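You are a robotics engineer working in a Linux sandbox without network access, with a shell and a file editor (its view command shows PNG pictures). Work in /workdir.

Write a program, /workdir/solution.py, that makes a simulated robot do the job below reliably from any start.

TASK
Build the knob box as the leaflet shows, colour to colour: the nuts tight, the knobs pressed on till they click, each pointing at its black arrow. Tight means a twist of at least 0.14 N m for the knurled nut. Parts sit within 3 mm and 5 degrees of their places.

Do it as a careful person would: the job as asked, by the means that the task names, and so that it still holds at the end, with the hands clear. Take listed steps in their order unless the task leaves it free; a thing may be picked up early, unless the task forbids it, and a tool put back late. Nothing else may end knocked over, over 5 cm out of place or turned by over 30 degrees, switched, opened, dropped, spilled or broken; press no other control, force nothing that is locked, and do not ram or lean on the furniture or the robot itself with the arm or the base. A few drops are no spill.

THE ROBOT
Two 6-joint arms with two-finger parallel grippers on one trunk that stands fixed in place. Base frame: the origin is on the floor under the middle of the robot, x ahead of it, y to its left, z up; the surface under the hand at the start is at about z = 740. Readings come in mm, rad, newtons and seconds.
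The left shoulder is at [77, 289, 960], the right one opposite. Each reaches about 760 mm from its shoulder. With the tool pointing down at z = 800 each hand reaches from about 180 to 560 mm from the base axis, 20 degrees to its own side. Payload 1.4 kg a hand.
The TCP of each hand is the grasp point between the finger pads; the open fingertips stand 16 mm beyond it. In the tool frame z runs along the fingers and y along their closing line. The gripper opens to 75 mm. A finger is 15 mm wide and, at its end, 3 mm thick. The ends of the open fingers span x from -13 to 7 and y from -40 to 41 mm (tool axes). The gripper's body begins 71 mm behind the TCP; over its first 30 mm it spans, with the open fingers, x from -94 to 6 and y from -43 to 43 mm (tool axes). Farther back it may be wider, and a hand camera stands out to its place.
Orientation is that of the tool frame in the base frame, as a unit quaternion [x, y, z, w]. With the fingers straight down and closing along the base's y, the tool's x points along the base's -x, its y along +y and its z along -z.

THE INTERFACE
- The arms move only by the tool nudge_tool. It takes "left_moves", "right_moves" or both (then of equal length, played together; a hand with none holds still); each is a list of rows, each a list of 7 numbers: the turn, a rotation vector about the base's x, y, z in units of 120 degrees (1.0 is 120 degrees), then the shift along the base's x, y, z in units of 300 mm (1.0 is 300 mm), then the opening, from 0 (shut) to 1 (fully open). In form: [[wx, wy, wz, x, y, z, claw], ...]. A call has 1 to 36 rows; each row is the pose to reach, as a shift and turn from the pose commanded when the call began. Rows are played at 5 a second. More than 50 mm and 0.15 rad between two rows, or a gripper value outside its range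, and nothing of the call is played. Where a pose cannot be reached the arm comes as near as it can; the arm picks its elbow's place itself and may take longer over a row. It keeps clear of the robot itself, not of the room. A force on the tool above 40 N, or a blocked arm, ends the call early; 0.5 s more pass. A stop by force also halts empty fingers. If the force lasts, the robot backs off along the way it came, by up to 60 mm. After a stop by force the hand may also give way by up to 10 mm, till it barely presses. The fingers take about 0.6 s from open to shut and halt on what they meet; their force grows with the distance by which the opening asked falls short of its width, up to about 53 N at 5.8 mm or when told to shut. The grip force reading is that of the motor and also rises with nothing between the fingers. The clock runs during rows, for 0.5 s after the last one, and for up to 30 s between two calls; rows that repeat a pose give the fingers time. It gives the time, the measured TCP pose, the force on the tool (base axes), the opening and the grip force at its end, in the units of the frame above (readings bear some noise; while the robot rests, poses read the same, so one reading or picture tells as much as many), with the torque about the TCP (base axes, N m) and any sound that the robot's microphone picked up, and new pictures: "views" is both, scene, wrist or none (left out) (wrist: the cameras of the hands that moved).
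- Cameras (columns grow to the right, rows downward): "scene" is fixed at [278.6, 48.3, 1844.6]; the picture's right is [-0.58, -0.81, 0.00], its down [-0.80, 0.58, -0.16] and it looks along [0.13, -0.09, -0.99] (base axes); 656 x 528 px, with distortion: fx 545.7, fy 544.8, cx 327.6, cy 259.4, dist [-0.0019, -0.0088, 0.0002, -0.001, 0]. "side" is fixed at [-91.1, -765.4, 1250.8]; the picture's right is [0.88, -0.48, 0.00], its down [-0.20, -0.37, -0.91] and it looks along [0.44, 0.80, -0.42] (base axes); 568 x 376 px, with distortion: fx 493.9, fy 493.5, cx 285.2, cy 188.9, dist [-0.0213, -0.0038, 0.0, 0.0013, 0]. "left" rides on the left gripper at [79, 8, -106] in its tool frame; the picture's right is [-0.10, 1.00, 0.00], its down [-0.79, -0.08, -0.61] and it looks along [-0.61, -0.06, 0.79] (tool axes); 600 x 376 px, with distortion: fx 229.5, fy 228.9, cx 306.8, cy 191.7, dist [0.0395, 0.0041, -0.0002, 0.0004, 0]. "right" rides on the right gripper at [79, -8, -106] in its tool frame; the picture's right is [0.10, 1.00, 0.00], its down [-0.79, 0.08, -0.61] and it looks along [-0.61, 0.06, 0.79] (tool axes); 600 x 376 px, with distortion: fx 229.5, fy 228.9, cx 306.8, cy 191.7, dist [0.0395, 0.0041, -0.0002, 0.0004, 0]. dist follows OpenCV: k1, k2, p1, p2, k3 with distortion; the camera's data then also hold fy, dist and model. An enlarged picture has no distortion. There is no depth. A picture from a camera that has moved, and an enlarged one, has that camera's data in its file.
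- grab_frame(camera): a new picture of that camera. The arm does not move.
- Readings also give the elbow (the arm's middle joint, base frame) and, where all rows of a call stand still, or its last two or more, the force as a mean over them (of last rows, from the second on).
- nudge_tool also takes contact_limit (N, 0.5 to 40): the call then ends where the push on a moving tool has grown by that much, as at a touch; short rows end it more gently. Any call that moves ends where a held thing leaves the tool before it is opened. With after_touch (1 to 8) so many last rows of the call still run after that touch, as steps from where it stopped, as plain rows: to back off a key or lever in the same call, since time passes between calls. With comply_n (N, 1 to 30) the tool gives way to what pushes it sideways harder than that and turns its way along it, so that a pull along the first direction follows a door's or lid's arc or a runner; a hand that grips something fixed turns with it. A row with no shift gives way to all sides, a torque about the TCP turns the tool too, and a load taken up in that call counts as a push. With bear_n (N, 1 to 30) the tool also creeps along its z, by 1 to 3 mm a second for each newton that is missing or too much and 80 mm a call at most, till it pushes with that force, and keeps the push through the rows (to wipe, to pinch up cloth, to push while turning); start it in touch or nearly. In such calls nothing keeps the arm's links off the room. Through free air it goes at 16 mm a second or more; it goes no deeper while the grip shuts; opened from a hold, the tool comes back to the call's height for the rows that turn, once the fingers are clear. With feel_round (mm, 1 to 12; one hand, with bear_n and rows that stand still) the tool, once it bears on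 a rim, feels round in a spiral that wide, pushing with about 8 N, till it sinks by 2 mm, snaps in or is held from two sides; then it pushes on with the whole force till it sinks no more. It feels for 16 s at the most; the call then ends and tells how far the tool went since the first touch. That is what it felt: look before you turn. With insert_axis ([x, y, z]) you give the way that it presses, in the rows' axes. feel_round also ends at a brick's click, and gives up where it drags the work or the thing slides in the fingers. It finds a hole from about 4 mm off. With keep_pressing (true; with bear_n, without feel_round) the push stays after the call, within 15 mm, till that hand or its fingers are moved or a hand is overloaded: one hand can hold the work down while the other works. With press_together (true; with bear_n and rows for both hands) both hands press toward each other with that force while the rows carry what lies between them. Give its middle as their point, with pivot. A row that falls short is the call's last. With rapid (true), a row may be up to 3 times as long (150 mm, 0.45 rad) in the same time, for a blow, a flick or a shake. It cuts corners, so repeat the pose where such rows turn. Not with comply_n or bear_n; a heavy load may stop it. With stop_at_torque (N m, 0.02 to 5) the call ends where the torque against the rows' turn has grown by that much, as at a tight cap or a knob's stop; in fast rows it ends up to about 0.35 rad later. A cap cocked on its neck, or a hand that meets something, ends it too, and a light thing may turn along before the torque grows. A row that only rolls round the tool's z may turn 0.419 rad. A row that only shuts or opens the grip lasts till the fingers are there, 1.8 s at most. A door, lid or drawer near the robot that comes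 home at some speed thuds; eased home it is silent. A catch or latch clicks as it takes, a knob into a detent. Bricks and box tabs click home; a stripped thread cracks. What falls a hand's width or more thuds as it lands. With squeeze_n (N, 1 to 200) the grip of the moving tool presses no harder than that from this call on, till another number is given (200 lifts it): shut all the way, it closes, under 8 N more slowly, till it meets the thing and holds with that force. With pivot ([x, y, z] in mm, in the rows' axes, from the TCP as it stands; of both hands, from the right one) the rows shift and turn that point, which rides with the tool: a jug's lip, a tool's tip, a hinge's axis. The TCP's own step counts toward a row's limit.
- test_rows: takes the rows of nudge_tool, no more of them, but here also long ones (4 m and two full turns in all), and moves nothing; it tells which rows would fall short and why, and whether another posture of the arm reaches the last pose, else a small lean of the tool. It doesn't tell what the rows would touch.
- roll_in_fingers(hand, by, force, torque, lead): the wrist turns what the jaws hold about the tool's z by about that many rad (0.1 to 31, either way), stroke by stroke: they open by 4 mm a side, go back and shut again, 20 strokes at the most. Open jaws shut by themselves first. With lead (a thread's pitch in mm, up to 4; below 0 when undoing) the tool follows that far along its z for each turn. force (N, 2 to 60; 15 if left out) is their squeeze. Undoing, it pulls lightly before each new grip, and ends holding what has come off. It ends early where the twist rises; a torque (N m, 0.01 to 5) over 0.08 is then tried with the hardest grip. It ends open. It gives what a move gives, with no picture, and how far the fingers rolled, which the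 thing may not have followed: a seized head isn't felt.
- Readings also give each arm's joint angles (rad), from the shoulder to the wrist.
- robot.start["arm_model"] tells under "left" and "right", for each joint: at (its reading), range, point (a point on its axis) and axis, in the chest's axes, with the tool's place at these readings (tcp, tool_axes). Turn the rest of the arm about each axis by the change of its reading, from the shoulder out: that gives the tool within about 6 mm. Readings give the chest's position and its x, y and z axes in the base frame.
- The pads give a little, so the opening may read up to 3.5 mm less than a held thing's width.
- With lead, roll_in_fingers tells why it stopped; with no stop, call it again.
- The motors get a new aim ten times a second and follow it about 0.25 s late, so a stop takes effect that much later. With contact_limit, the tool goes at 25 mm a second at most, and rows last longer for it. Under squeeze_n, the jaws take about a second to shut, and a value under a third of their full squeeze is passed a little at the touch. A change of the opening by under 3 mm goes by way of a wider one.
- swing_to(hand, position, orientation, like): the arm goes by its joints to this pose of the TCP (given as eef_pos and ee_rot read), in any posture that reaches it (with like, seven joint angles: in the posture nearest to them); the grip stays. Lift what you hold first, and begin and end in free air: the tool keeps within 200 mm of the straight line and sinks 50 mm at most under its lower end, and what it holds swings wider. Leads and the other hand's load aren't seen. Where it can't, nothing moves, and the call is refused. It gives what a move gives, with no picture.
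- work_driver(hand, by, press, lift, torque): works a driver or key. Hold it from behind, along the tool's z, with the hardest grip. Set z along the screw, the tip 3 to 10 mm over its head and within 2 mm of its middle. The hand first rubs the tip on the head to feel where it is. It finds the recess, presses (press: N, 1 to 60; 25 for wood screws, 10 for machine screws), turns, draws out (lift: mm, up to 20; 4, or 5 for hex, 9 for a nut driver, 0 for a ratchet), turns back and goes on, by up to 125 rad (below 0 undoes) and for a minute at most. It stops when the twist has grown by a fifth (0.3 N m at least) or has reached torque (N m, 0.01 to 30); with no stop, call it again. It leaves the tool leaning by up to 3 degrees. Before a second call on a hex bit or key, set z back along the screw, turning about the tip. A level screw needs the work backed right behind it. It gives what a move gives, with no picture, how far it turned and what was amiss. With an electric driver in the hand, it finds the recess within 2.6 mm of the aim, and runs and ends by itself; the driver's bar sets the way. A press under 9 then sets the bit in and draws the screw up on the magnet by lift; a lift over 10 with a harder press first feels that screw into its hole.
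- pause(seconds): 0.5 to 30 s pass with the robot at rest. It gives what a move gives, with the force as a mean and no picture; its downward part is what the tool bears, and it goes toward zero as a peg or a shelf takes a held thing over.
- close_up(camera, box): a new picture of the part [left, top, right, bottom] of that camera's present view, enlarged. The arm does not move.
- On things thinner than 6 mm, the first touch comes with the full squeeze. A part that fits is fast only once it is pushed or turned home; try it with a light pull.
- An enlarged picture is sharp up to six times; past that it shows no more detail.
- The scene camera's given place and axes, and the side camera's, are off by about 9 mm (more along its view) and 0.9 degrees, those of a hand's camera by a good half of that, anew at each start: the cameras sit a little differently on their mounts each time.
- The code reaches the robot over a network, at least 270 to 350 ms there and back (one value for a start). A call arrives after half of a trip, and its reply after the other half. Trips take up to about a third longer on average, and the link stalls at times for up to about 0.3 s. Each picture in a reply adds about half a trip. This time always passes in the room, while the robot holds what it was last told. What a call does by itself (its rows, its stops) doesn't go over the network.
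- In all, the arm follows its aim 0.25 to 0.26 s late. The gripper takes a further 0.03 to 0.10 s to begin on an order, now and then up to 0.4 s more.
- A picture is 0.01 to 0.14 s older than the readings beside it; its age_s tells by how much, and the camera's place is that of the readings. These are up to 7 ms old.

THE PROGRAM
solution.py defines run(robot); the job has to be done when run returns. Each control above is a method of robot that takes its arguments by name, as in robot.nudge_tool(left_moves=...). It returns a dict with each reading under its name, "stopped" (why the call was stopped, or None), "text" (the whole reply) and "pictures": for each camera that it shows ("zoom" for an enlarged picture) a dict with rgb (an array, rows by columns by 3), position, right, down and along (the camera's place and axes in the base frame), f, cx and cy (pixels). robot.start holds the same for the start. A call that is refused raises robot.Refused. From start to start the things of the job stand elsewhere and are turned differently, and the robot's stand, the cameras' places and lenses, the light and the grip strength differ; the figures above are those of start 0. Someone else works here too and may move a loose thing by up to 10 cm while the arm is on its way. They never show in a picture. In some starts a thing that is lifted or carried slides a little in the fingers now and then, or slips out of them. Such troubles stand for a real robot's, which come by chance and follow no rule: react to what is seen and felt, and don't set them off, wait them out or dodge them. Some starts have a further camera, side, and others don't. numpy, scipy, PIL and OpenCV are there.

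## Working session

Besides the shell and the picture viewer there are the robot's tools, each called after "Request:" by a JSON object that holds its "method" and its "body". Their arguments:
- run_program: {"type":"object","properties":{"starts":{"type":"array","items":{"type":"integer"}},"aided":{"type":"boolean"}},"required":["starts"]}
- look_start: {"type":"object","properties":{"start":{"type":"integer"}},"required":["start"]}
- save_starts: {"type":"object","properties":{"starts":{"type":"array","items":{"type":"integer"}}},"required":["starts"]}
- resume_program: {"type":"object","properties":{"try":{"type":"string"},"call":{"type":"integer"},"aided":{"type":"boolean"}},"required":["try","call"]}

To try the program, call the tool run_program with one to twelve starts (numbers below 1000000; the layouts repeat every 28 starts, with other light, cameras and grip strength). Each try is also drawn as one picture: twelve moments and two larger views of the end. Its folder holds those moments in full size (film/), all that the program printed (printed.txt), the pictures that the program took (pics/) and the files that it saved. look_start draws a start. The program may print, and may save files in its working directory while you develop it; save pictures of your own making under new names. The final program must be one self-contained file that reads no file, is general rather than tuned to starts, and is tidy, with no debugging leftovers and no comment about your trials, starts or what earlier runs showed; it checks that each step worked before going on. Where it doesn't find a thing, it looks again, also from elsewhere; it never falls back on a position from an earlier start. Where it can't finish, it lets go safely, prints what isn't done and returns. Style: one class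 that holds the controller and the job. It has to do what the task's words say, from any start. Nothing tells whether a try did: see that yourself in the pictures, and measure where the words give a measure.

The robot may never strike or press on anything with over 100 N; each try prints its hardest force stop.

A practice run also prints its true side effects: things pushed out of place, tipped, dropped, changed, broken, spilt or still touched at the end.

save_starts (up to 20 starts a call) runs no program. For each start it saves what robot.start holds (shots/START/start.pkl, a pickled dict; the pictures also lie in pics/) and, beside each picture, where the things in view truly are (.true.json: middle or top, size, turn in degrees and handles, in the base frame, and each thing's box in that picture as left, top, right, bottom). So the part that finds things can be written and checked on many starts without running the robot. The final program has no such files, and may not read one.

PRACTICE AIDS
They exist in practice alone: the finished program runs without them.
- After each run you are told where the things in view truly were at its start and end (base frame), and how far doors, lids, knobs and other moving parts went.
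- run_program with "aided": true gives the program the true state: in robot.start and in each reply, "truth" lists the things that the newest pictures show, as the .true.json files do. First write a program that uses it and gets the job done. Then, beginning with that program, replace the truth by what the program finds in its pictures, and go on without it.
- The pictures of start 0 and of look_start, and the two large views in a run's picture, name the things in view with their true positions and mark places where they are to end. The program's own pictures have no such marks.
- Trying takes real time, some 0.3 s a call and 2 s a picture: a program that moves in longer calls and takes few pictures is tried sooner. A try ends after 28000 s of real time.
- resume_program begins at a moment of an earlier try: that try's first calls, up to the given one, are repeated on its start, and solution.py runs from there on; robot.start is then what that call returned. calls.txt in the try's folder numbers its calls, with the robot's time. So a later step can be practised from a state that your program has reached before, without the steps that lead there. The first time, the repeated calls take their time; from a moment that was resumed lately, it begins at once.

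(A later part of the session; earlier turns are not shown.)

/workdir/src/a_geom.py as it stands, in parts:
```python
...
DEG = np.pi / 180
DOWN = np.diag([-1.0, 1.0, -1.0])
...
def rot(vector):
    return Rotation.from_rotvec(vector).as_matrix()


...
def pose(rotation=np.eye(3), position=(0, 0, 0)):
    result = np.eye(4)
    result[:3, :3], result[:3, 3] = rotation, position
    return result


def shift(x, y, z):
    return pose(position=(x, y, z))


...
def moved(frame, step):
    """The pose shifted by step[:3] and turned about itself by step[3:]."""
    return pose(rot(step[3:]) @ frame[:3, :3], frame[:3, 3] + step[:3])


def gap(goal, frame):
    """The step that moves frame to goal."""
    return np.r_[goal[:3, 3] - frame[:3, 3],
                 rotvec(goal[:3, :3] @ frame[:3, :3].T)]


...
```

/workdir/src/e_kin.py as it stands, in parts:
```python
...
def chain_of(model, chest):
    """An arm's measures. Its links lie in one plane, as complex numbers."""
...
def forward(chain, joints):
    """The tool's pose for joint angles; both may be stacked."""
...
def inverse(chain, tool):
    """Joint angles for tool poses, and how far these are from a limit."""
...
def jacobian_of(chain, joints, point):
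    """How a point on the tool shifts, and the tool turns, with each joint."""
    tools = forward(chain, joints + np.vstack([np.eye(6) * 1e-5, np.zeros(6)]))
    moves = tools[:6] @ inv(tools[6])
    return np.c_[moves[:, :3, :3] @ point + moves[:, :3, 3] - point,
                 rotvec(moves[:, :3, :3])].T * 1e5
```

Request:
{"method": "run_program", "body": {"starts": [3], "aided": true}}

```text
start 3: the program ran to its end; ended at 88 s after 56 calls; force stops 0; side effects: none; picture: runs/008_start3/film.png
truly, at the start (base frame, mm): knob box case middle [342.0, -25.0, 752.0], turned -90.0 degrees; red potentiometer middle [642.0, 73.0, 769.0], turned -60.0 degrees; yellow potentiometer middle [593.0, 223.0, 769.0], turned -163.0 degrees; green potentiometer middle [391.0, 209.0, 765.0], turned 110.0 degrees; blue potentiometer middle [602.0, 280.0, 769.0], turned 44.0 degrees; front panel middle [543.0, -35.0, 758.0], turned -90.0 degrees; knurled nut middle [450.0, 208.0, 753.0], turned 33.0 degrees; red knob middle [524.0, -288.0, 758.0], turned -121.0 degrees; knurled nut middle [526.0, 294.0, 753.0], turned 37.0 degrees; yellow knob middle [313.0, -181.0, 749.0], turned -134.0 degrees; knurled nut middle [466.0, -325.0, 753.0], turned 87.0 degrees; green knob middle [394.0, -214.0, 753.0], turned 95.0 degrees; knurled nut middle [519.0, -352.0, 753.0], turned 59.0 degrees; blue knob middle [503.0, -197.0, 758.0], turned -110.0 degrees; knob project board middle [555.0, -35.0, 748.0], turned -90.0 degrees
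truly, at the end (base frame, mm): knob box case middle [342.0, -25.0, 752.0], turned -90.0 degrees; red potentiometer middle [642.0, 73.0, 769.0], turned -60.0 degrees; yellow potentiometer middle [593.0, 223.0, 769.0], turned -163.0 degrees; green potentiometer middle [391.0, 209.0, 765.0], turned 110.0 degrees; blue potentiometer middle [602.0, 280.0, 769.0], turned 44.0 degrees; front panel middle [543.0, -35.0, 758.0], turned -90.0 degrees; knurled nut middle [450.0, 208.0, 753.0], turned 33.0 degrees; red knob middle [524.0, -288.0, 758.0], turned -121.0 degrees; knurled nut middle [526.0, 294.0, 753.0], turned 37.0 degrees; yellow knob middle [313.0, -181.0, 749.0], turned -134.0 degrees; knurled nut middle [466.0, -325.0, 753.0], turned 87.0 degrees; green knob middle [394.0, -214.0, 753.0], turned 95.0 degrees; knurled nut middle [519.0, -352.0, 753.0], turned 59.0 degrees; blue knob middle [503.0, -197.0, 758.0], turned -110.0 degrees; knob project board middle [555.0, -35.0, 748.0], turned -90.0 degrees
```

```bash
cd /workdir && cut -c1-400 runs/008_start3/log.txt | sed 's/  */ /g'
```

```text
swing 1.6 [303.8 128.4 855.3] gap [-3.8 1.6 -5.3] lag [ 8.2 9.4 13.1 -6.8 9.7 1. ] F [1.1, -0.5, 0.7] [-0.03, 0.07, -0.01] 75.0 None
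x20 n4 3.3 [317.7 128. 850. ] gap [2.3 2. 0. ] lag [ -7.2 12.3 -16.1 14.5 1. -12.4] F [-2.6, 0.9, -0.4] [0.01, -0.02, 0.02] 0.0 None
 ["left joints allow a turn about the tool's z of: [2.094, -2.094]"]
x-20 n4 4.9 [300.6 131.1 847.5] gap [-0.6 -1.1 2.5] lag [ 5.6 -12.4 4.6 -1.7 3.1 2.3] F [2.1, -0.3, -0.3] [0.02, 0.06, -0.04] 0.0 None
 ["left joints allow a turn about the tool's z of: [2.094, -2.094]"]
x20 n2 6.2 [317.8 129.1 850.8] gap [ 2.2 0.9 -0.8] lag [ -3.8 17.6 -19.9 15.4 2.3 -9. ] F [-1.8, 1.4, 0.0] [-0.05, -0.03, 0.04] 0.0 None
 ["left joints allow a turn about the tool's z of: [2.094, -2.094]"]
x-20 n8 8.7 [300.9 131.2 848.7] gap [-0.9 -1.2 1.3] lag [ 6.4 -10.9 7.9 -6.5 3. 3.1] F [1.2, -1.6, -0.8] [0.0, 0.03, 0.01] 0.0 None
 ["left joints allow a turn about the tool's z of: [2.094, -2.094]"]
still 10.3 [300.8 131.2 848.6] gap [-0.8 -1.2 1.4] lag [ 6.2 -10.8 7.3 -6. 3. 2.9] F [2.2, -1.4, 0.1] [-0.05, 0.02, -0.02] 0.0 None
 ["left joints allow a turn about the tool's z of: [2.094, -2.094]"]
x+1 11.3 [300.7 131.1 848.6] gap [ 0.3 -1.1 1.4] lag [ 4.1 -8. 3.2 -4.8 3. 0.8] F [1.6, -1.3, -0.1] [0.01, 0.01, -0.02] 0.0 None
 ["left joints allow a turn about the tool's z of: [2.094, -2.094]"]
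x+1 12.4 [300.7 131.3 848.6] gap [ 1.3 -1.3 1.4] lag [ 2.9 -4.8 -1.3 -3.4 3. -0.4] F [2.0, -0.7, -0.1] [0.01, 0.03, -0.01] 0.0 None
 ["left joints allow a turn about the tool's z of: [2.094, -2.094]"]
x+1 13.5 [300.8 131.5 848.5] gap [ 2.2 -1.5 1.5] lag [ 1.8 -2.1 -5.6 -1.8 3. -1.4] F [-0.6, 0.8, 0.5] [0.0, 0.0, -0.01] 0.0 None
 ["left joints allow a turn about the tool's z of: [2.094, -2.094]"]
x+1 14.5 [300.9 131.7 848.4] gap [ 3.1 -1.7 1.6] lag [ 0.8 0.6 -9.9 -0.2 3. -2.5] F [-1.6, 1.7, -1.1] [-0.06, -0.04, -0.01] 0.0 None
 ["left joints allow a turn about the tool's z of: [2.094, -2.094]"]
x+1 15.6 [301. 131.7 848.5] gap [ 4. -1.7 1.5] lag [ -0.7 3.3 -13.3 0.5 3. -4. ] F [-0.8, 0.9, -1.2] [0.0, 0.03, -0.02] 0.0 None
 ["left joints allow a turn about the tool's z of: [2.094, -2.094]"]
x+1 16.6 [302.9 130.6 850. ] gap [ 3.1 -0.6 0. ] lag [ -1.5 6.9 -10.6 0.5 3.1 -6.7] F [0.6, -0.3, -0.9] [-0.03, 0.01, 0.02] 0.0 None
 ["left joints allow a turn about the tool's z of: [2.094, -2.094]"]
x+1 17.7 [305. 129.9 850.5] gap [ 2. 0.1 -0.5] lag [-0.8 7.3 -8.1 2. 3.8 -7.9] F [-1.4, 0.8, -0.6] [-0.04, 0.01, -0.03] 0.0 None
 ["left joints allow a turn about the tool's z of: [2.094, -2.094]"]
y20 n4 19.3 [306.1 147.4 849.3] gap [0.9 2.6 0.7] lag [ -6.3 -10.2 9.7 -7.2 2.1 -11.5] F [1.0, -1.2, 0.8] [0.01, 0.03, 0.01] 0.0 None
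 ["left joints allow a turn about the tool's z of: [2.094, -2.094]"]
y-20 n4 21.0 [306. 129.3 851.4] gap [ 1. 0.7 -1.4] lag [-1.5 12.2 -9.5 6.7 3.3 -2.9] F [-1.4, 1.5, -0.1] [-0.02, 0.01, -0.05] 0.0 None
 ["left joints allow a turn about the tool's z of: [2.094, -2.094]"]
y20 n2 22.2 [304.9 147.9 847.8] gap [2.1 2.1 2.2] lag [ -7.7 -10.8 3.3 -2.7 0.7 -12.9] F [1.7, -1.5, -0.9] [0.05, 0.0, 0.04] 0.0 None
 ["left joints allow a turn about the tool's z of: [2.094, -2.094]"]
y-20 n8 24.7 [308.3 130.8 851.4] gap [-1.3 -0.8 -1.4] lag [ 5.8 8.7 -4.4 5.2 3.4 5. ] F [-1.3, 0.6, -0.6] [-0.03, -0.01, 0.01] 0.0 None
 ["left joints allow a turn about the tool's z of: [2.094, -2.094]"]
still 26.4 [308.4 130.6 851.4] gap [-1.4 -0.6 -1.4] lag [ 5.5 8. -3.5 4.9 3.4 4.7] F [-1.2, 1.3, 0.3] [-0.03, -0.03, -0.02] 0.0 None
 ["left joints allow a turn about the tool's z of: [2.094, -2.094]"]
y+1 27.4 [308.7 130.6 851.5] gap [-1.7 0.4 -1.5] lag [3.6 5.4 0.7 3.3 3.4 2.8] F [-0.4, -0.6, 0.5] [0.0, -0.02, 0.01] 0.0 None
 ["left joints allow a turn about the tool's z of: [2.094, -2.094]"]
y+1 28.4 [308.6 130.7 851.5] gap [-1.6 1.3 -1.5] lag [1.2 4. 2.7 2.7 3.4 0.4] F [-0.3, 1.2, 0.2] [0.01, 0.0, -0.02] 0.0 None
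 ["left joints allow a turn about the tool's z of: [2.094, -2.094]"]
y+1 29.5 [309.1 131.2 851.3] gap [-2.1 1.8 -1.3] lag [0.8 1.3 5.7 2.4 3.4 0. ] F [0.0, 0.4, 0.0] [-0.02, -0.03, 0.03] 0.0 None
 ["left joints allow a turn about the tool's z of: [2.094, -2.094]"]
y+1 30.6 [309. 131.6 851.2] gap [-2. 2.4 -1.2] lag [-0.8 0.3 6.8 2.4 3.4 -1.6] F [-0.5, -1.1, 0.5] [-0.01, 0.01, -0.03] 0.0 None
 ["left joints allow a turn about the tool's z of: [2.094, -2.094]"]
y+1 31.6 [307.3 133.2 850.2] gap [-0.3 1.8 -0.2] lag [-1.9 -1.2 3.2 1.1 3.2 -5.2] F [1.2, -0.1, 0.3] [-0.02, -0.01, 0.02] 0.0 None
 ["left joints allow a turn about the tool's z of: [2.094, -2.094]"]
y+1 32.7 [306.3 134.3 849.8] gap [0.7 1.7 0.2] lag [-3.6 -2.8 2.8 -1.4 2.5 -6.9] F [1.4, -0.9, -0.2] [0.0, -0.01, 0.06] 0.0 None
 ["left joints allow a turn about the tool's z of: [2.094, -2.094]"]
y+1 33.7 [305.9 135.6 849.2] gap [1.1 1.4 0.8] lag [-3.3 -3.8 1.3 -0.7 3.1 -6.6] F [0.6, -1.6, 0.3] [0.01, -0.01, 0.01] 0.0 None
 ["left joints allow a turn about the tool's z of: [2.094, -2.094]"]
z20 n4 35.4 [304.6 137.2 863.7] gap [ 2.4 -0.2 6.3] lag [ -1.7 -16.7 -7.3 8. 2.6 -5. ] F [-0.3, 0.0, -1.5] [-0.02, -0.04, 0.0] 0.0 None
 ["left joints allow a turn about the tool's z of: [2.094, -2.094]"]
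z-20 n4 37.0 [308.5 134.8 855.5] gap [-1.5 2.2 -5.5] lag [-1.4 12.8 8.8 -8.3 2.3 -4.7] F [-0.4, -0.4, 1.0] [0.02, 0.04, -0.01] 0.0 None
 ["left joints allow a turn about the tool's z of: [2.094, -2.094]"]
z20 n2 38.3 [303.5 138.7 863.9] gap [ 3.5 -1.7 6.1] lag [ 0.7 -13.8 -11.2 5.3 3.7 -2.5] F [-0.5, -1.1, -1.4] [-0.01, -0.03, 0.05] 0.0 None
 ["left joints allow a turn about the tool's z of: [2.094, -2.094]"]
z-20 n8 40.7 [308. 135.2 855.9] gap [-1. 1.8 -5.9] lag [ -1.2 13.9 8.6 -11.2 2.9 -2.1] F [-0.3, 0.1, 0.6] [0.0, 0.05, 0.02] 0.0 None
 ["left joints allow a turn about the tool's z of: [2.094, -2.094]"]
still 42.4 [307.9 135.3 855.8] gap [-0.9 1.7 -5.8] lag [ -1.2 14.2 7.7 -10.6 2.9 -2. ] F [0.3, 0.1, 0.1] [0.02, 0.03, 0.01] 0.0 None
 ["left joints allow a turn about the tool's z of: [2.094, -2.094]"]
z+1 43.4 [307.8 135.7 854.7] gap [-0.8 1.3 -3.7] lag [-1. 9.5 4.7 -5.3 1.6 -1.8] F [-1.6, -0.4, -0.2] [0.0, 0.04, 0.0] 0.0 None
 ["left joints allow a turn about the tool's z of: [2.094, -2.094]"]
z+1 44.5 [307.7 135.8 854.8] gap [-0.7 1.2 -2.8] lag [-0.9 8.4 2.2 -1.8 1.6 -1.7] F [-0.1, 0.0, -0.2] [0.01, 0.03, -0.03] 0.0 None
 ["left joints allow a turn about the tool's z of: [2.094, -2.094]"]
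z+1 45.5 [307.6 135.9 854.9] gap [-0.6 1.1 -1.9] lag [-0.5 5.6 1.8 -0.5 2.1 -1.9] F [0.4, 0.3, 0.1] [0.01, 0.02, -0.01] 0.0 None
 ["left joints allow a turn about the tool's z of: [2.094, -2.094]"]
z+1 46.6 [307.3 135.9 855. ] gap [-0.3 1.1 -1. ] lag [-1. 4.9 -1.2 3.2 2.1 -2.4] F [0.0, 0.0, -0.1] [0.0, -0.02, 0.01] 0.0 None
 ["left joints allow a turn about the tool's z of: [2.094, -2.094]"]
z+1 47.6 [307.4 135.8 854.9] gap [-0.4 1.2 0.1] lag [-1.1 2.6 -2.8 7.1 2.1 -2.5] F [-1.0, -0.2, 1.0] [-0.02, 0.03, 0.02] 0.0 None
 ["left joints allow a turn about the tool's z of: [2.094, -2.094]"]
z+1 48.7 [307.1 136.1 855.1] gap [-0.1 0.9 0.9] lag [-0.5 0.9 -4.4 8.4 2.7 -1.9] F [0.0, 0.3, -1.0] [-0.02, -0.01, 0.02] 0.0 None
 ["left joints allow a turn about the tool's z of: [2.094, -2.094]"]
z+1 49.7 [306.7 136.5 855. ] gap [0.3 0.5 2. ] lag [-0.9 -1.2 -6.6 10.3 1.4 -2.3] F [-1.5, 0.4, -0.5] [0.02, -0.04, 0.02] 0.0 None
 ["left joints allow a turn about the tool's z of: [2.094, -2.094]"]
down 51.8 [308.4 133.7 781.2] gap [-1.4 3.3 -4.2] lag [-4.5 12.9 3.4 -3.1 2.3 -5.3] F [1.0, -1.6, 0.9] [-0.02, -0.04, 0.02] 0.0 None
 ["left joints allow a turn about the tool's z of: [2.094, -2.094]"]
press 53.6 [307.5 134.2 774.5] gap [-0.5 2.8 -3.5] lag [-5.1 12.2 0.2 -1.8 0.9 -8.4] F [0.7, -1.1, 1.5] [-0.03, 0.02, -0.01] 0.0 None
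 ["left joints allow a turn about the tool's z of: [2.094, -2.094]"]
press 55.5 [307.8 134.7 769.1] gap [-0.8 2.3 -4.1] lag [-3.4 14.1 0.2 -3.6 1. -6.7] F [0.3, -0.1, 1.7] [-0.01, 0.0, 0.01] 0.0 None
 ["left joints allow a turn about the tool's z of: [2.094, -2.094]"]
press 57.3 [308.8 134. 763. ] gap [-1.8 3. -4. ] lag [-2.8 12.7 2.8 -2.3 2.3 -6.2] F [0.5, -0.3, 1.7] [0.03, 0.03, 0.03] 0.0 None
 ["left joints allow a turn about the tool's z of: [2.094, -2.094]"]
press 59.2 [308.2 134.6 757.1] gap [-1.2 2.4 -4.1] lag [-2.7 12.1 3.5 -6.8 1.5 -6. ] F [-0.7, -0.2, 1.5] [0.02, 0.03, 0.02] 0.0 None
 ["left joints allow a turn about the tool's z of: [2.094, -2.094]"]
press 61.0 [308.4 134.3 755.6] gap [-1.4 2.7 -8.6] lag [ -3.4 25.7 4.8 -19.8 1. -6.7] F [-1.2, -0.4, 6.9] [0.0, -0.07, -0.03] 0.0 None
 ["left joints allow a turn about the tool's z of: [2.094, -2.094]"]
press 62.9 [308.3 134. 755.2] gap [ -1.3 3. -14.2] lag [ -4.3 42. 7.3 -38.5 1. -7.6] F [-1.2, 0.8, 10.2] [-0.03, -0.07, -0.02] 0.0 None
 ["left joints allow a turn about the tool's z of: [2.094, -2.094]"]
press 64.8 [308.7 134.2 755. ] gap [ -1.7 2.8 -20. ] lag [ -3.2 58.7 9.9 -57.9 1. -6.5] F [-1.9, 0.1, 14.0] [0.01, -0.05, -0.02] 0.0 None
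 ["left joints allow a turn about the tool's z of: [2.094, -2.094]"]
lift 66.6 [308.8 134.4 755.5] gap [ -1.8 2.6 -14.5] lag [ -2.5 42.3 8.4 -40. 1. -5.8] F [-1.2, 0.5, 9.4] [0.01, -0.08, 0.01] 0.0 None
 ["left joints allow a turn about the tool's z of: [2.094, -2.094]"]
lift 68.5 [308.7 134.4 756. ] gap [-1.7 2.6 -9. ] lag [ -1.7 26.8 5.4 -20.8 2.9 -5.1] F [-1.0, -1.0, 6.2] [0.0, -0.04, -0.03] 0.0 None
 ["left joints allow a turn about the tool's z of: [2.094, -2.094]"]
lift 70.3 [308.3 134.3 756.5] gap [-1.3 2.7 -3.5] lag [-2.4 10.2 3.7 -4.5 3.5 -5.7] F [0.8, -0.2, 3.1] [0.02, -0.01, 0.0] 0.0 None
 ["left joints allow a turn about the tool's z of: [2.094, -2.094]"]
swing 71.4 [304.4 136.5 760.4] gap [ 3.9 -2.2 6.1] lag [ -1.5 -19.3 -4.2 4.6 -0.6 0.4] F [-1.0, 0.5, -1.8] [-0.01, -0.01, -0.03] 0.0 None
bear10 75.2 [310. 132.9 755.4] gap [-1.7 1.4 11.1] lag [ -0.8 -30.3 -5.9 44.5 -0.4 -0.8] F [-1.9, 1.3, 10.7] [0.0, -0.05, -0.01] 0.0 None
 ["left joints allow a turn about the tool's z of: [2.094, -2.094]"]
still 76.7 [310. 132.9 755.4] gap [-1.7 1.4 11.1] lag [ -0.8 -30.3 -5.9 44.5 -0.4 -0.8] F [-2.4, 0.7, 11.2] [0.01, -0.03, 0.0] 0.0 None
 ["left joints allow a turn about the tool's z of: [2.094, -2.094]"]
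bear25 80.5 [310.1 132.4 753.3] gap [-1.8 1.9 13.2] lag [ -1.5 -49.7 14.1 27.4 0.4 -1.5] F [-2.8, 1.1, 25.5] [-0.02, -0.09, 0.0] 0.0 None
 ["left joints allow a turn about the tool's z of: [2.094, -2.094]"]
still 82.0 [310.1 132.3 753.3] gap [-1.8 2. 13.2] lag [ -1.8 -49.9 14.3 27.3 0.4 -1.7] F [-1.9, 0.6, 25.4] [-0.04, -0.04, -0.03] 0.0 None
 ["left joints allow a turn about the tool's z of: [2.094, -2.094]"]
press20 84.7 [308.5 133.4 748.8] gap [-0.2 0.9 -2.3] lag [ -2.7 -22.4 46.6 -60.2 -1.7 -2.7] F [-2.2, 0.6, 36.1] [-0.02, -0.11, -0.02] 0.0 None
 ["left joints allow a turn about the tool's z of: [2.094, -2.094]"]
still 86.1 [308.5 133.4 748.8] gap [-0.2 0.9 -2.3] lag [ -2.7 -22.4 46.6 -60.2 -1.7 -2.7] F [-2.2, 1.0, 37.0] [-0.05, -0.11, 0.01] 0.0 None
 ["left joints allow a turn about the tool's z of: [2.094, -2.094]"]
lift 88.2 [310.1 132.1 755.2] gap [-1.8 2.2 31.3] lag [ -3.1 -94.1 -6.1 95.9 -0.8 -0.6] F [2.0, -0.5, 13.6] [0.03, -0.01, -0.01] 0.0 None
 ["left joints allow a turn about the tool's z of: [2.094, -2.094]"]
```

```bash
cd /workdir && cat > dev/e5.py <<'E'

import pickle
def run(robot):
    np.set_printoptions(precision=1,suppress=True,linewidth=170)
    st=robot.start;h='left';D=[]
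    ch=chain_of(st['arm_model'][h],np.array(st['chest position']))
    def rd(r): return pose(Rotation.from_quat(r[h+'_ee_rot']).as_matrix(),r[h+'_eef_pos'])
    S=Record()
    P=pose(rot(-Z*.6)@DOWN,(330,130,900))
    robot.swing_to(hand='right',position=[210,-330,960],orientation=[0,1,0,0])
    S.T=rd(robot.swing_to(hand=h,position=P[:3,3].tolist(),orientation=Rotation.from_matrix(P[:3,:3]).as_quat().tolist()));S.aim=P
    ik=lambda T:inverse(ch,T)[0]
    def play(Ts):
        rows=[[*(gap(T,S.aim)[3:]/(120*DEG)).tolist(),*(gap(T,S.aim)[:3]/300).tolist(),1.] for T in Ts]
        S.T=rd(robot.nudge_tool(**{h+'_moves':rows}));S.aim=Ts[-1]
    L=np.array([5,12,8,7,7,6])/1e3
    def lead(path,k=1.,eps=.001):
        q=ik(S.T);lag=ik(S.aim)-q;A=[]
        for p,s in zip(path,np.diff(np.vstack([q,path]),axis=0)):
            want=np.sign(s)*np.maximum(L*k,np.sign(s)*lag*(len(path)<3))
            lag=lag+(1-np.exp(-(s/eps)**2))*(want-lag);A.append(p+lag)
        play(list(forward(ch,np.array(A))))
    e=lambda n:(1-np.cos(np.pi*np.arange(1,n+1)/n))[:,None]/2
    rng=np.random.default_rng(1)
    for i in range(36):
        v='ABCDEF'[i%6]
        G=pose(rot(-Z*rng.uniform(.3,1))@DOWN,(rng.uniform(280,340),rng.uniform(0,90),850))
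        a=ik(S.T);b=ik(shift(0,0,35)@G);c=ik(G)
        lead(np.vstack([a+(b-a)*e(8),b+(c-b)*e(4)]))
        E=[gap(G,S.T)]
        for it in range(4):
            er=gap(G,S.T);q=ik(S.T)
            if v=='A': lead(c[None])
            if v=='E': lead(c[None],.6,.002)
            if v=='B':
                J=jacobian_of(ch,q,S.T[:3,3]);d=np.zeros(6);d[3:]=np.linalg.solve(J[[0,1,5]][:,3:],er[[0,1,5]]*[1,1,0]);lead((q+d)[None])
            if v=='C': play([moved(S.aim,er*[1,1,1,0,0,0])])
            if v=='D':
                G=shift(0,0,-3)@G;lead(ik(G)[None])
            if v=='F':
                G=shift(0,0,-3)@G;play([moved(S.aim,gap(G,S.T)*[.8,.8,1,0,0,0])])
            E.append(gap(G,S.T))
        D.append((v,np.array(E)))
    pickle.dump(D,open('data.pkl','wb'))
E
cat src/a_geom.py src/b_shapes.py src/e_kin.py dev/e5.py > solution.py
```

```text
(no output)
```

Request:
{"method": "run_program", "body": {"starts": [3,13], "aided": true}}

```text
start 3: the program ran to its end; ended at 274 s after 182 calls; force stops 0; side effects: none; picture: runs/009_start3/film.png
truly, at the start (base frame, mm): knob box case middle [342.0, -25.0, 752.0], turned -90.0 degrees; red potentiometer middle [642.0, 73.0, 769.0], turned -60.0 degrees; yellow potentiometer middle [593.0, 223.0, 769.0], turned -163.0 degrees; green potentiometer middle [391.0, 209.0, 765.0], turned 110.0 degrees; blue potentiometer middle [602.0, 280.0, 769.0], turned 44.0 degrees; front panel middle [543.0, -35.0, 758.0], turned -90.0 degrees; knurled nut middle [450.0, 208.0, 753.0], turned 33.0 degrees; red knob middle [524.0, -288.0, 758.0], turned -121.0 degrees; knurled nut middle [526.0, 294.0, 753.0], turned 37.0 degrees; yellow knob middle [313.0, -181.0, 749.0], turned -134.0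 degrees; knurled nut middle [466.0, -325.0, 753.0], turned 87.0 degrees; green knob middle [394.0, -214.0, 753.0], turned 95.0 degrees; knurled nut middle [519.0, -352.0, 753.0], turned 59.0 degrees; blue knob middle [503.0, -197.0, 758.0], turned -110.0 degrees; knob project board middle [555.0, -35.0, 748.0], turned -90.0 degrees
truly, at the end (base frame, mm): knob box case middle [342.0, -25.0, 752.0], turned -90.0 degrees; red potentiometer middle [642.0, 73.0, 769.0], turned -60.0 degrees; yellow potentiometer middle [593.0, 223.0, 769.0], turned -163.0 degrees; green potentiometer middle [391.0, 209.0, 765.0], turned 110.0 degrees; blue potentiometer middle [602.0, 280.0, 769.0], turned 44.0 degrees; front panel middle [543.0, -35.0, 758.0], turned -90.0 degrees; knurled nut middle [450.0, 208.0, 753.0], turned 33.0 degrees; red knob middle [524.0, -288.0, 758.0], turned -121.0 degrees; knurled nut middle [526.0, 294.0, 753.0], turned 37.0 degrees; yellow knob middle [313.0, -181.0, 749.0], turned -134.0 degrees; knurled nut middle [466.0, -325.0, 753.0], turned 87.0 degrees; green knob middle [394.0, -214.0, 753.0], turned 95.0 degrees; knurled nut middle [519.0, -352.0, 753.0], turned 59.0 degrees; blue knob middle [503.0, -197.0, 758.0], turned -110.0 degrees; knob project board middle [555.0, -35.0, 748.0], turned -90.0 degrees; blue wiping cloth middle [525.0, -538.0, 754.0], its own corners [[651.0, -649.0, 741.0], [653.0, -458.0, 741.0], [401.0, -447.0, 741.0], [395.0, -606.0, 741.0]], 45% lying open

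start 13: the program ran to its end; ended at 269 s after 182 calls; force stops 0; side effects: none; picture: runs/009_start13/film.png
truly, at the start (base frame, mm): knob box case middle [379.0, 52.0, 752.0], turned 96.0 degrees; red potentiometer middle [503.0, -16.0, 769.0], turned -89.0 degrees; yellow potentiometer middle [686.0, 71.0, 769.0], turned 68.0 degrees; green potentiometer middle [626.0, 234.0, 769.0], turned 45.0 degrees; blue potentiometer middle [529.0, 345.0, 769.0], turned -40.0 degrees; front panel middle [593.0, 15.0, 758.0], turned -90.0 degrees; knurled nut middle [451.0, 267.0, 750.0], turned -158.0 degrees; red knob middle [584.0, -237.0, 758.0], turned -99.0 degrees; knurled nut middle [565.0, 295.0, 753.0], turned -90.0 degrees; yellow knob middle [502.0, -152.0, 758.0], turned 175.0 degrees; knurled nut middle [419.0, -292.0, 744.0], turned 178.0 degrees; green knob middle [486.0, -247.0, 758.0], turned -110.0 degrees; knurled nut middle [625.0, -311.0, 753.0], turned -32.0 degrees; blue knob middle [553.0, -147.0, 758.0], turned -110.0 degrees; blue wiping cloth middle [575.0, -488.0, 754.0], its own corners [[701.0, -599.0, 741.0], [703.0, -408.0, 741.0], [451.0, -397.0, 741.0], [445.0, -555.0, 741.0]], 45% lying open; knob project board middle [605.0, 15.0, 748.0], turned -90.0 degrees
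truly, at the end (base frame, mm): knob box case middle [379.0, 52.0, 752.0], turned 96.0 degrees; red potentiometer middle [503.0, -16.0, 769.0], turned -89.0 degrees; yellow potentiometer middle [686.0, 71.0, 769.0], turned 68.0 degrees; green potentiometer middle [626.0, 234.0, 769.0], turned 45.0 degrees; blue potentiometer middle [529.0, 345.0, 769.0], turned -40.0 degrees; front panel middle [593.0, 15.0, 758.0], turned -90.0 degrees; knurled nut middle [451.0, 267.0, 750.0], turned -158.0 degrees; red knob middle [584.0, -237.0, 758.0], turned -99.0 degrees; knurled nut middle [565.0, 295.0, 753.0], turned -90.0 degrees; yellow knob middle [502.0, -152.0, 758.0], turned 175.0 degrees; knurled nut middle [419.0, -292.0, 744.0], turned 178.0 degrees; green knob middle [486.0, -247.0, 758.0], turned -110.0 degrees; knurled nut middle [625.0, -311.0, 753.0], turned -32.0 degrees; blue knob middle [553.0, -147.0, 758.0], turned -110.0 degrees; knob project board middle [605.0, 15.0, 748.0], turned -90.0 degrees; blue wiping cloth middle [575.0, -488.0, 754.0], its own corners [[701.0, -599.0, 741.0], [703.0, -408.0, 741.0], [451.0, -397.0, 741.0], [445.0, -555.0, 741.0]], 45% lying open
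```

```bash
cd /workdir && cat > tmp/t8.py <<'E'
import pickle,numpy as np,glob,sys
np.set_printoptions(precision=1,suppress=True,linewidth=170)
for f in glob.glob(f'runs/{sys.argv[1]}_*/data.pkl'):
    D=pickle.load(open(f,'rb'));print(f)
    for v in sorted({d[0] for d in D}):
        E=np.array([e for k,e in D if k==v]);l=np.linalg.norm(E[...,:2],axis=-1)
        print(v,'lat',l.mean(0),'max',l.max(0),'best',np.sort(l.min(1)),'z',abs(E[...,2]).mean(0),'ang',np.linalg.norm(E[...,3:],axis=-1).mean(0)*57.3)
E
python3 tmp/t8.py 009
```

```text
runs/009_start13/data.pkl
A lat [0.5 1.2 0.7 1.6 1.5] max [1.1 2.5 0.9 2.3 2.2] best [0.  0.3 0.3 0.5 0.5 0.7] z [0.4 0.9 0.4 0.5 0.5] ang [0.2 0.3 0.2 0.4 0.4]
B lat [0.9 1.  0.7 0.7 0.7] max [1.4 2.1 1.2 1.1 1.9] best [0.1 0.1 0.3 0.3 0.5 0.6] z [0.8 1.3 2.2 2.7 3.3] ang [0.3 0.4 0.4 0.4 0.5]
C lat [1.  1.1 1.3 1.  0.8] max [1.7 1.8 2.2 2.  1.1] best [0.2 0.2 0.2 0.4 1.  1.1] z [0.6 1.6 1.7 1.1 1.2] ang [0.3 0.4 0.5 0.6 0.5]
D lat [1.  0.9 0.9 1.3 1.1] max [1.2 1.6 1.2 2.  1.9] best [0.3 0.4 0.5 0.6 0.6 0.9] z [0.3 1.5 1.1 0.6 1.6] ang [0.3 0.3 0.2 0.3 0.3]
E lat [0.8 1.1 1.1 1.1 0.6] max [1.2 2.6 2.7 1.8 1.4] best [0.2 0.2 0.2 0.3 0.5 0.7] z [0.6 1.2 1.6 0.6 0.4] ang [0.2 0.3 0.3 0.3 0.2]
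F lat [0.9 0.8 0.6 0.6 0.6] max [1.5 1.3 0.9 1.  1. ] best [0.1 0.2 0.2 0.4 0.7 0.7] z [0.6 0.3 0.7 0.2 0.5] ang [0.1 0.2 0.2 0.2 0.2]
runs/009_start3/data.pkl
A lat [1.4 1.5 1.5 1.  0.9] max [1.9 2.3 1.9 2.2 1.2] best [0.5 0.5 0.5 0.6 0.7 0.9] z [0.8 1.6 0.9 0.6 0.4] ang [0.3 0.3 0.3 0.4 0.3]
B lat [1.2 1.3 0.8 0.9 0.5] max [1.7 2.  1.1 2.4 0.7] best [0.3 0.4 0.4 0.4 0.5 0.6] z [0.5 1.8 2.4 2.9 3. ] ang [0.3 0.6 0.4 0.6 0.5]
C lat [1.2 1.4 1.5 1.3 1. ] max [1.4 2.3 2.3 1.9 1.6] best [0.4 0.5 0.5 0.8 0.9 1.4] z [0.5 1.2 1.8 1.1 0.6] ang [0.2 0.3 0.4 0.5 0.4]
D lat [1.7 1.2 1.2 1.1 1.2] max [2.7 3.1 1.8 2.1 1.5] best [0.2 0.4 0.5 0.7 0.9 1.1] z [0.6 2.1 1.  0.7 0.9] ang [0.2 0.3 0.2 0.2 0.2]
E lat [1.5 0.8 1.1 1.2 0.6] max [2.9 1.2 2.1 1.9 0.9] best [0.1 0.4 0.4 0.5 0.6 0.6] z [0.8 1.2 1.3 1.  0.7] ang [0.2 0.3 0.3 0.3 0.2]
F lat [1.7 0.9 0.8 0.6 0.6] max [3.2 1.4 1.3 1.2 1.8] best [0.2 0.2 0.2 0.3 0.3 0.4] z [0.7 0.5 0.7 0.6 0.6] ang [0.2 0.3 0.3 0.4 0.4]
```

```bash
cd /workdir && ls src dev runs | tr '\n' ' ' && cat tmp/t4.py | head -40; python3 - <<'E'
import pickle
st=pickle.load(open('/workdir/shots/3/start.pkl','rb'))
print(st['text'][-900:])
E
```

```text
dev: dbg.py e1.py e2.py e3.py e4.py e5.py kin.py shapes0.py  runs: 002_start0 003_start0 004_start11 004_start13 004_start2 004_start3 004_start5 004_start8 005_start13 005_start3 005_start31 006_start13 006_start3 007_start0 007_start3 008_start3 009_start13 009_start3  src: a_geom.py b_shapes.py c_fit.py d_find.py e_kin.py for f in('dev/kin.py','src/a_geom.py','dev/shapes0.py','src/c_fit.py','src/d_find.py','dev/dbg.py'): exec(open(f).read())
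out=pickle.load(open('tmp/armobs.pkl','rb'))
def fingers(w,xf=6.,xb=-6.,zt=16.,t0=2.8,t1=7.5,z1=-14.,t2=17.,k=1.2,dw=0.,yo=0.):
    e=[]
    for s in(-1,1):
        y=lambda t:s*(w/2+t+dw)+yo
        e.append(lines([(xb-k*20,y(0),zt-20),(xb,y(0),zt),(xf,y(0),zt),(xf,y(t0),zt),(xf,y(t1),z1),(xf,y(t2),-45)],[20,14,4,26,26]))
    return shape(e,[block(500,501,0,1,0,1)])
obs=[]
for s in(3,13):
    D=pickle.load(open(f'runs/006_start{s}/data.pkl','rb'))
    for h,T,w,z in D['f']:
        m=moved(inv(T)@cam_of(z),out[s,h][1][6:12])
        if w>5: obs.append((view_of(z,m),w,s,h))
P=dict(xf=6.,xb=-6.,zt=16.,t0=2.8,t1=7.5,z1=-14.,t2=17.,k=1.2,dw=0.,yo=0.)
for it in range(12):
    H=np.eye(len(P))*.5;g=np.zeros(len(P));reach=[16,16,12,8,8,6,4,4,3,3,3,3][it]
    for v,w,s,h in obs:
        form=fingers(w,**P);r=fit([v],form,np.eye(4),(16,reach,reach),slack=(1,.002));T=r.pose
        m=match_edges(v,form,T,reach,())
        Jp=np.array([(((fingers(w,**{**P,k:P[k]+.01}).edges-form.edges)[m.seen,:3])*m.jacobian[:,:3]).sum(1)/.01 for k in P]).T
        votes=m.strength*np.exp(-.5*(m.offsets/(.4*reach))**2);sh=votes/(votes.sum(1,keepdims=True)+.15)
        w_=sh.sum(1);y=(sh*m.offsets).sum(1);Jx=m.jacobian;pr=np.diag([1,1,1]+[.002**-2]*3)
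        A=inv(Jx.T*w_@Jx+pr);B=Jp.T*w_@Jx
        H+=Jp.T*w_@Jp-B@A@B.T;g+=Jp.T@y-B@A@(Jx.T@y+pr@gap(np.eye(4),T))
        if it==11: print(s,h,w,round(r.score,2),gap(T,np.eye(4))/[1,1,1,DEG,DEG,DEG])
    for k,x in zip(P,np.linalg.solve(H,g)): P[k]+=x
print({k:round(float(x),2) for k,x in P.items()})
mont([draw(v,[(fingers(w,**P),fit([v],fingers(w,**P),np.eye(4),slack=(1,.002)).pose)],S=1.5) for v,w,s,h in (obs[0],obs[11])],'tmp/a.png',2)
t: 0.0
left_eef_pos: [273.5, 449.1, 965.9]
left_ee_rot: [-0.001, 1.0, 0.004, -0.005]
left_ft_force: [0.1, -0.8, -0.4]
left_ft_torque: [-0.03, -0.03, -0.01]
left_width: 75.0
left_grip_force: 0.0
left_joint angles: [-0.518, 0.101, 0.0, 1.777, 1.269, 1.583, -0.517]
left_elbow: [100.9, 323.1, 1223.2]
right_eef_pos: [303.9, -137.0, 968.7]
right_ee_rot: [-0.001, 1.0, 0.004, 0.001]
right_ft_force: [-0.2, -0.6, -0.1]
right_ft_torque: [-0.03, -0.02, 0.03]
right_width: 75.0
right_grip_force: 0.0
right_joint angles: [0.513, 0.218, 0.0, 1.625, 1.292, 1.564, 0.51]
right_elbow: [127.0, -261.9, 1218.0]
chest position: [-0.1, -0.0, 960.1]
chest axes: [[1.0, -0.0004, 0.0], [0.0004, 1.0, 0.0], [0.0, 0.0, 1.0]]
```

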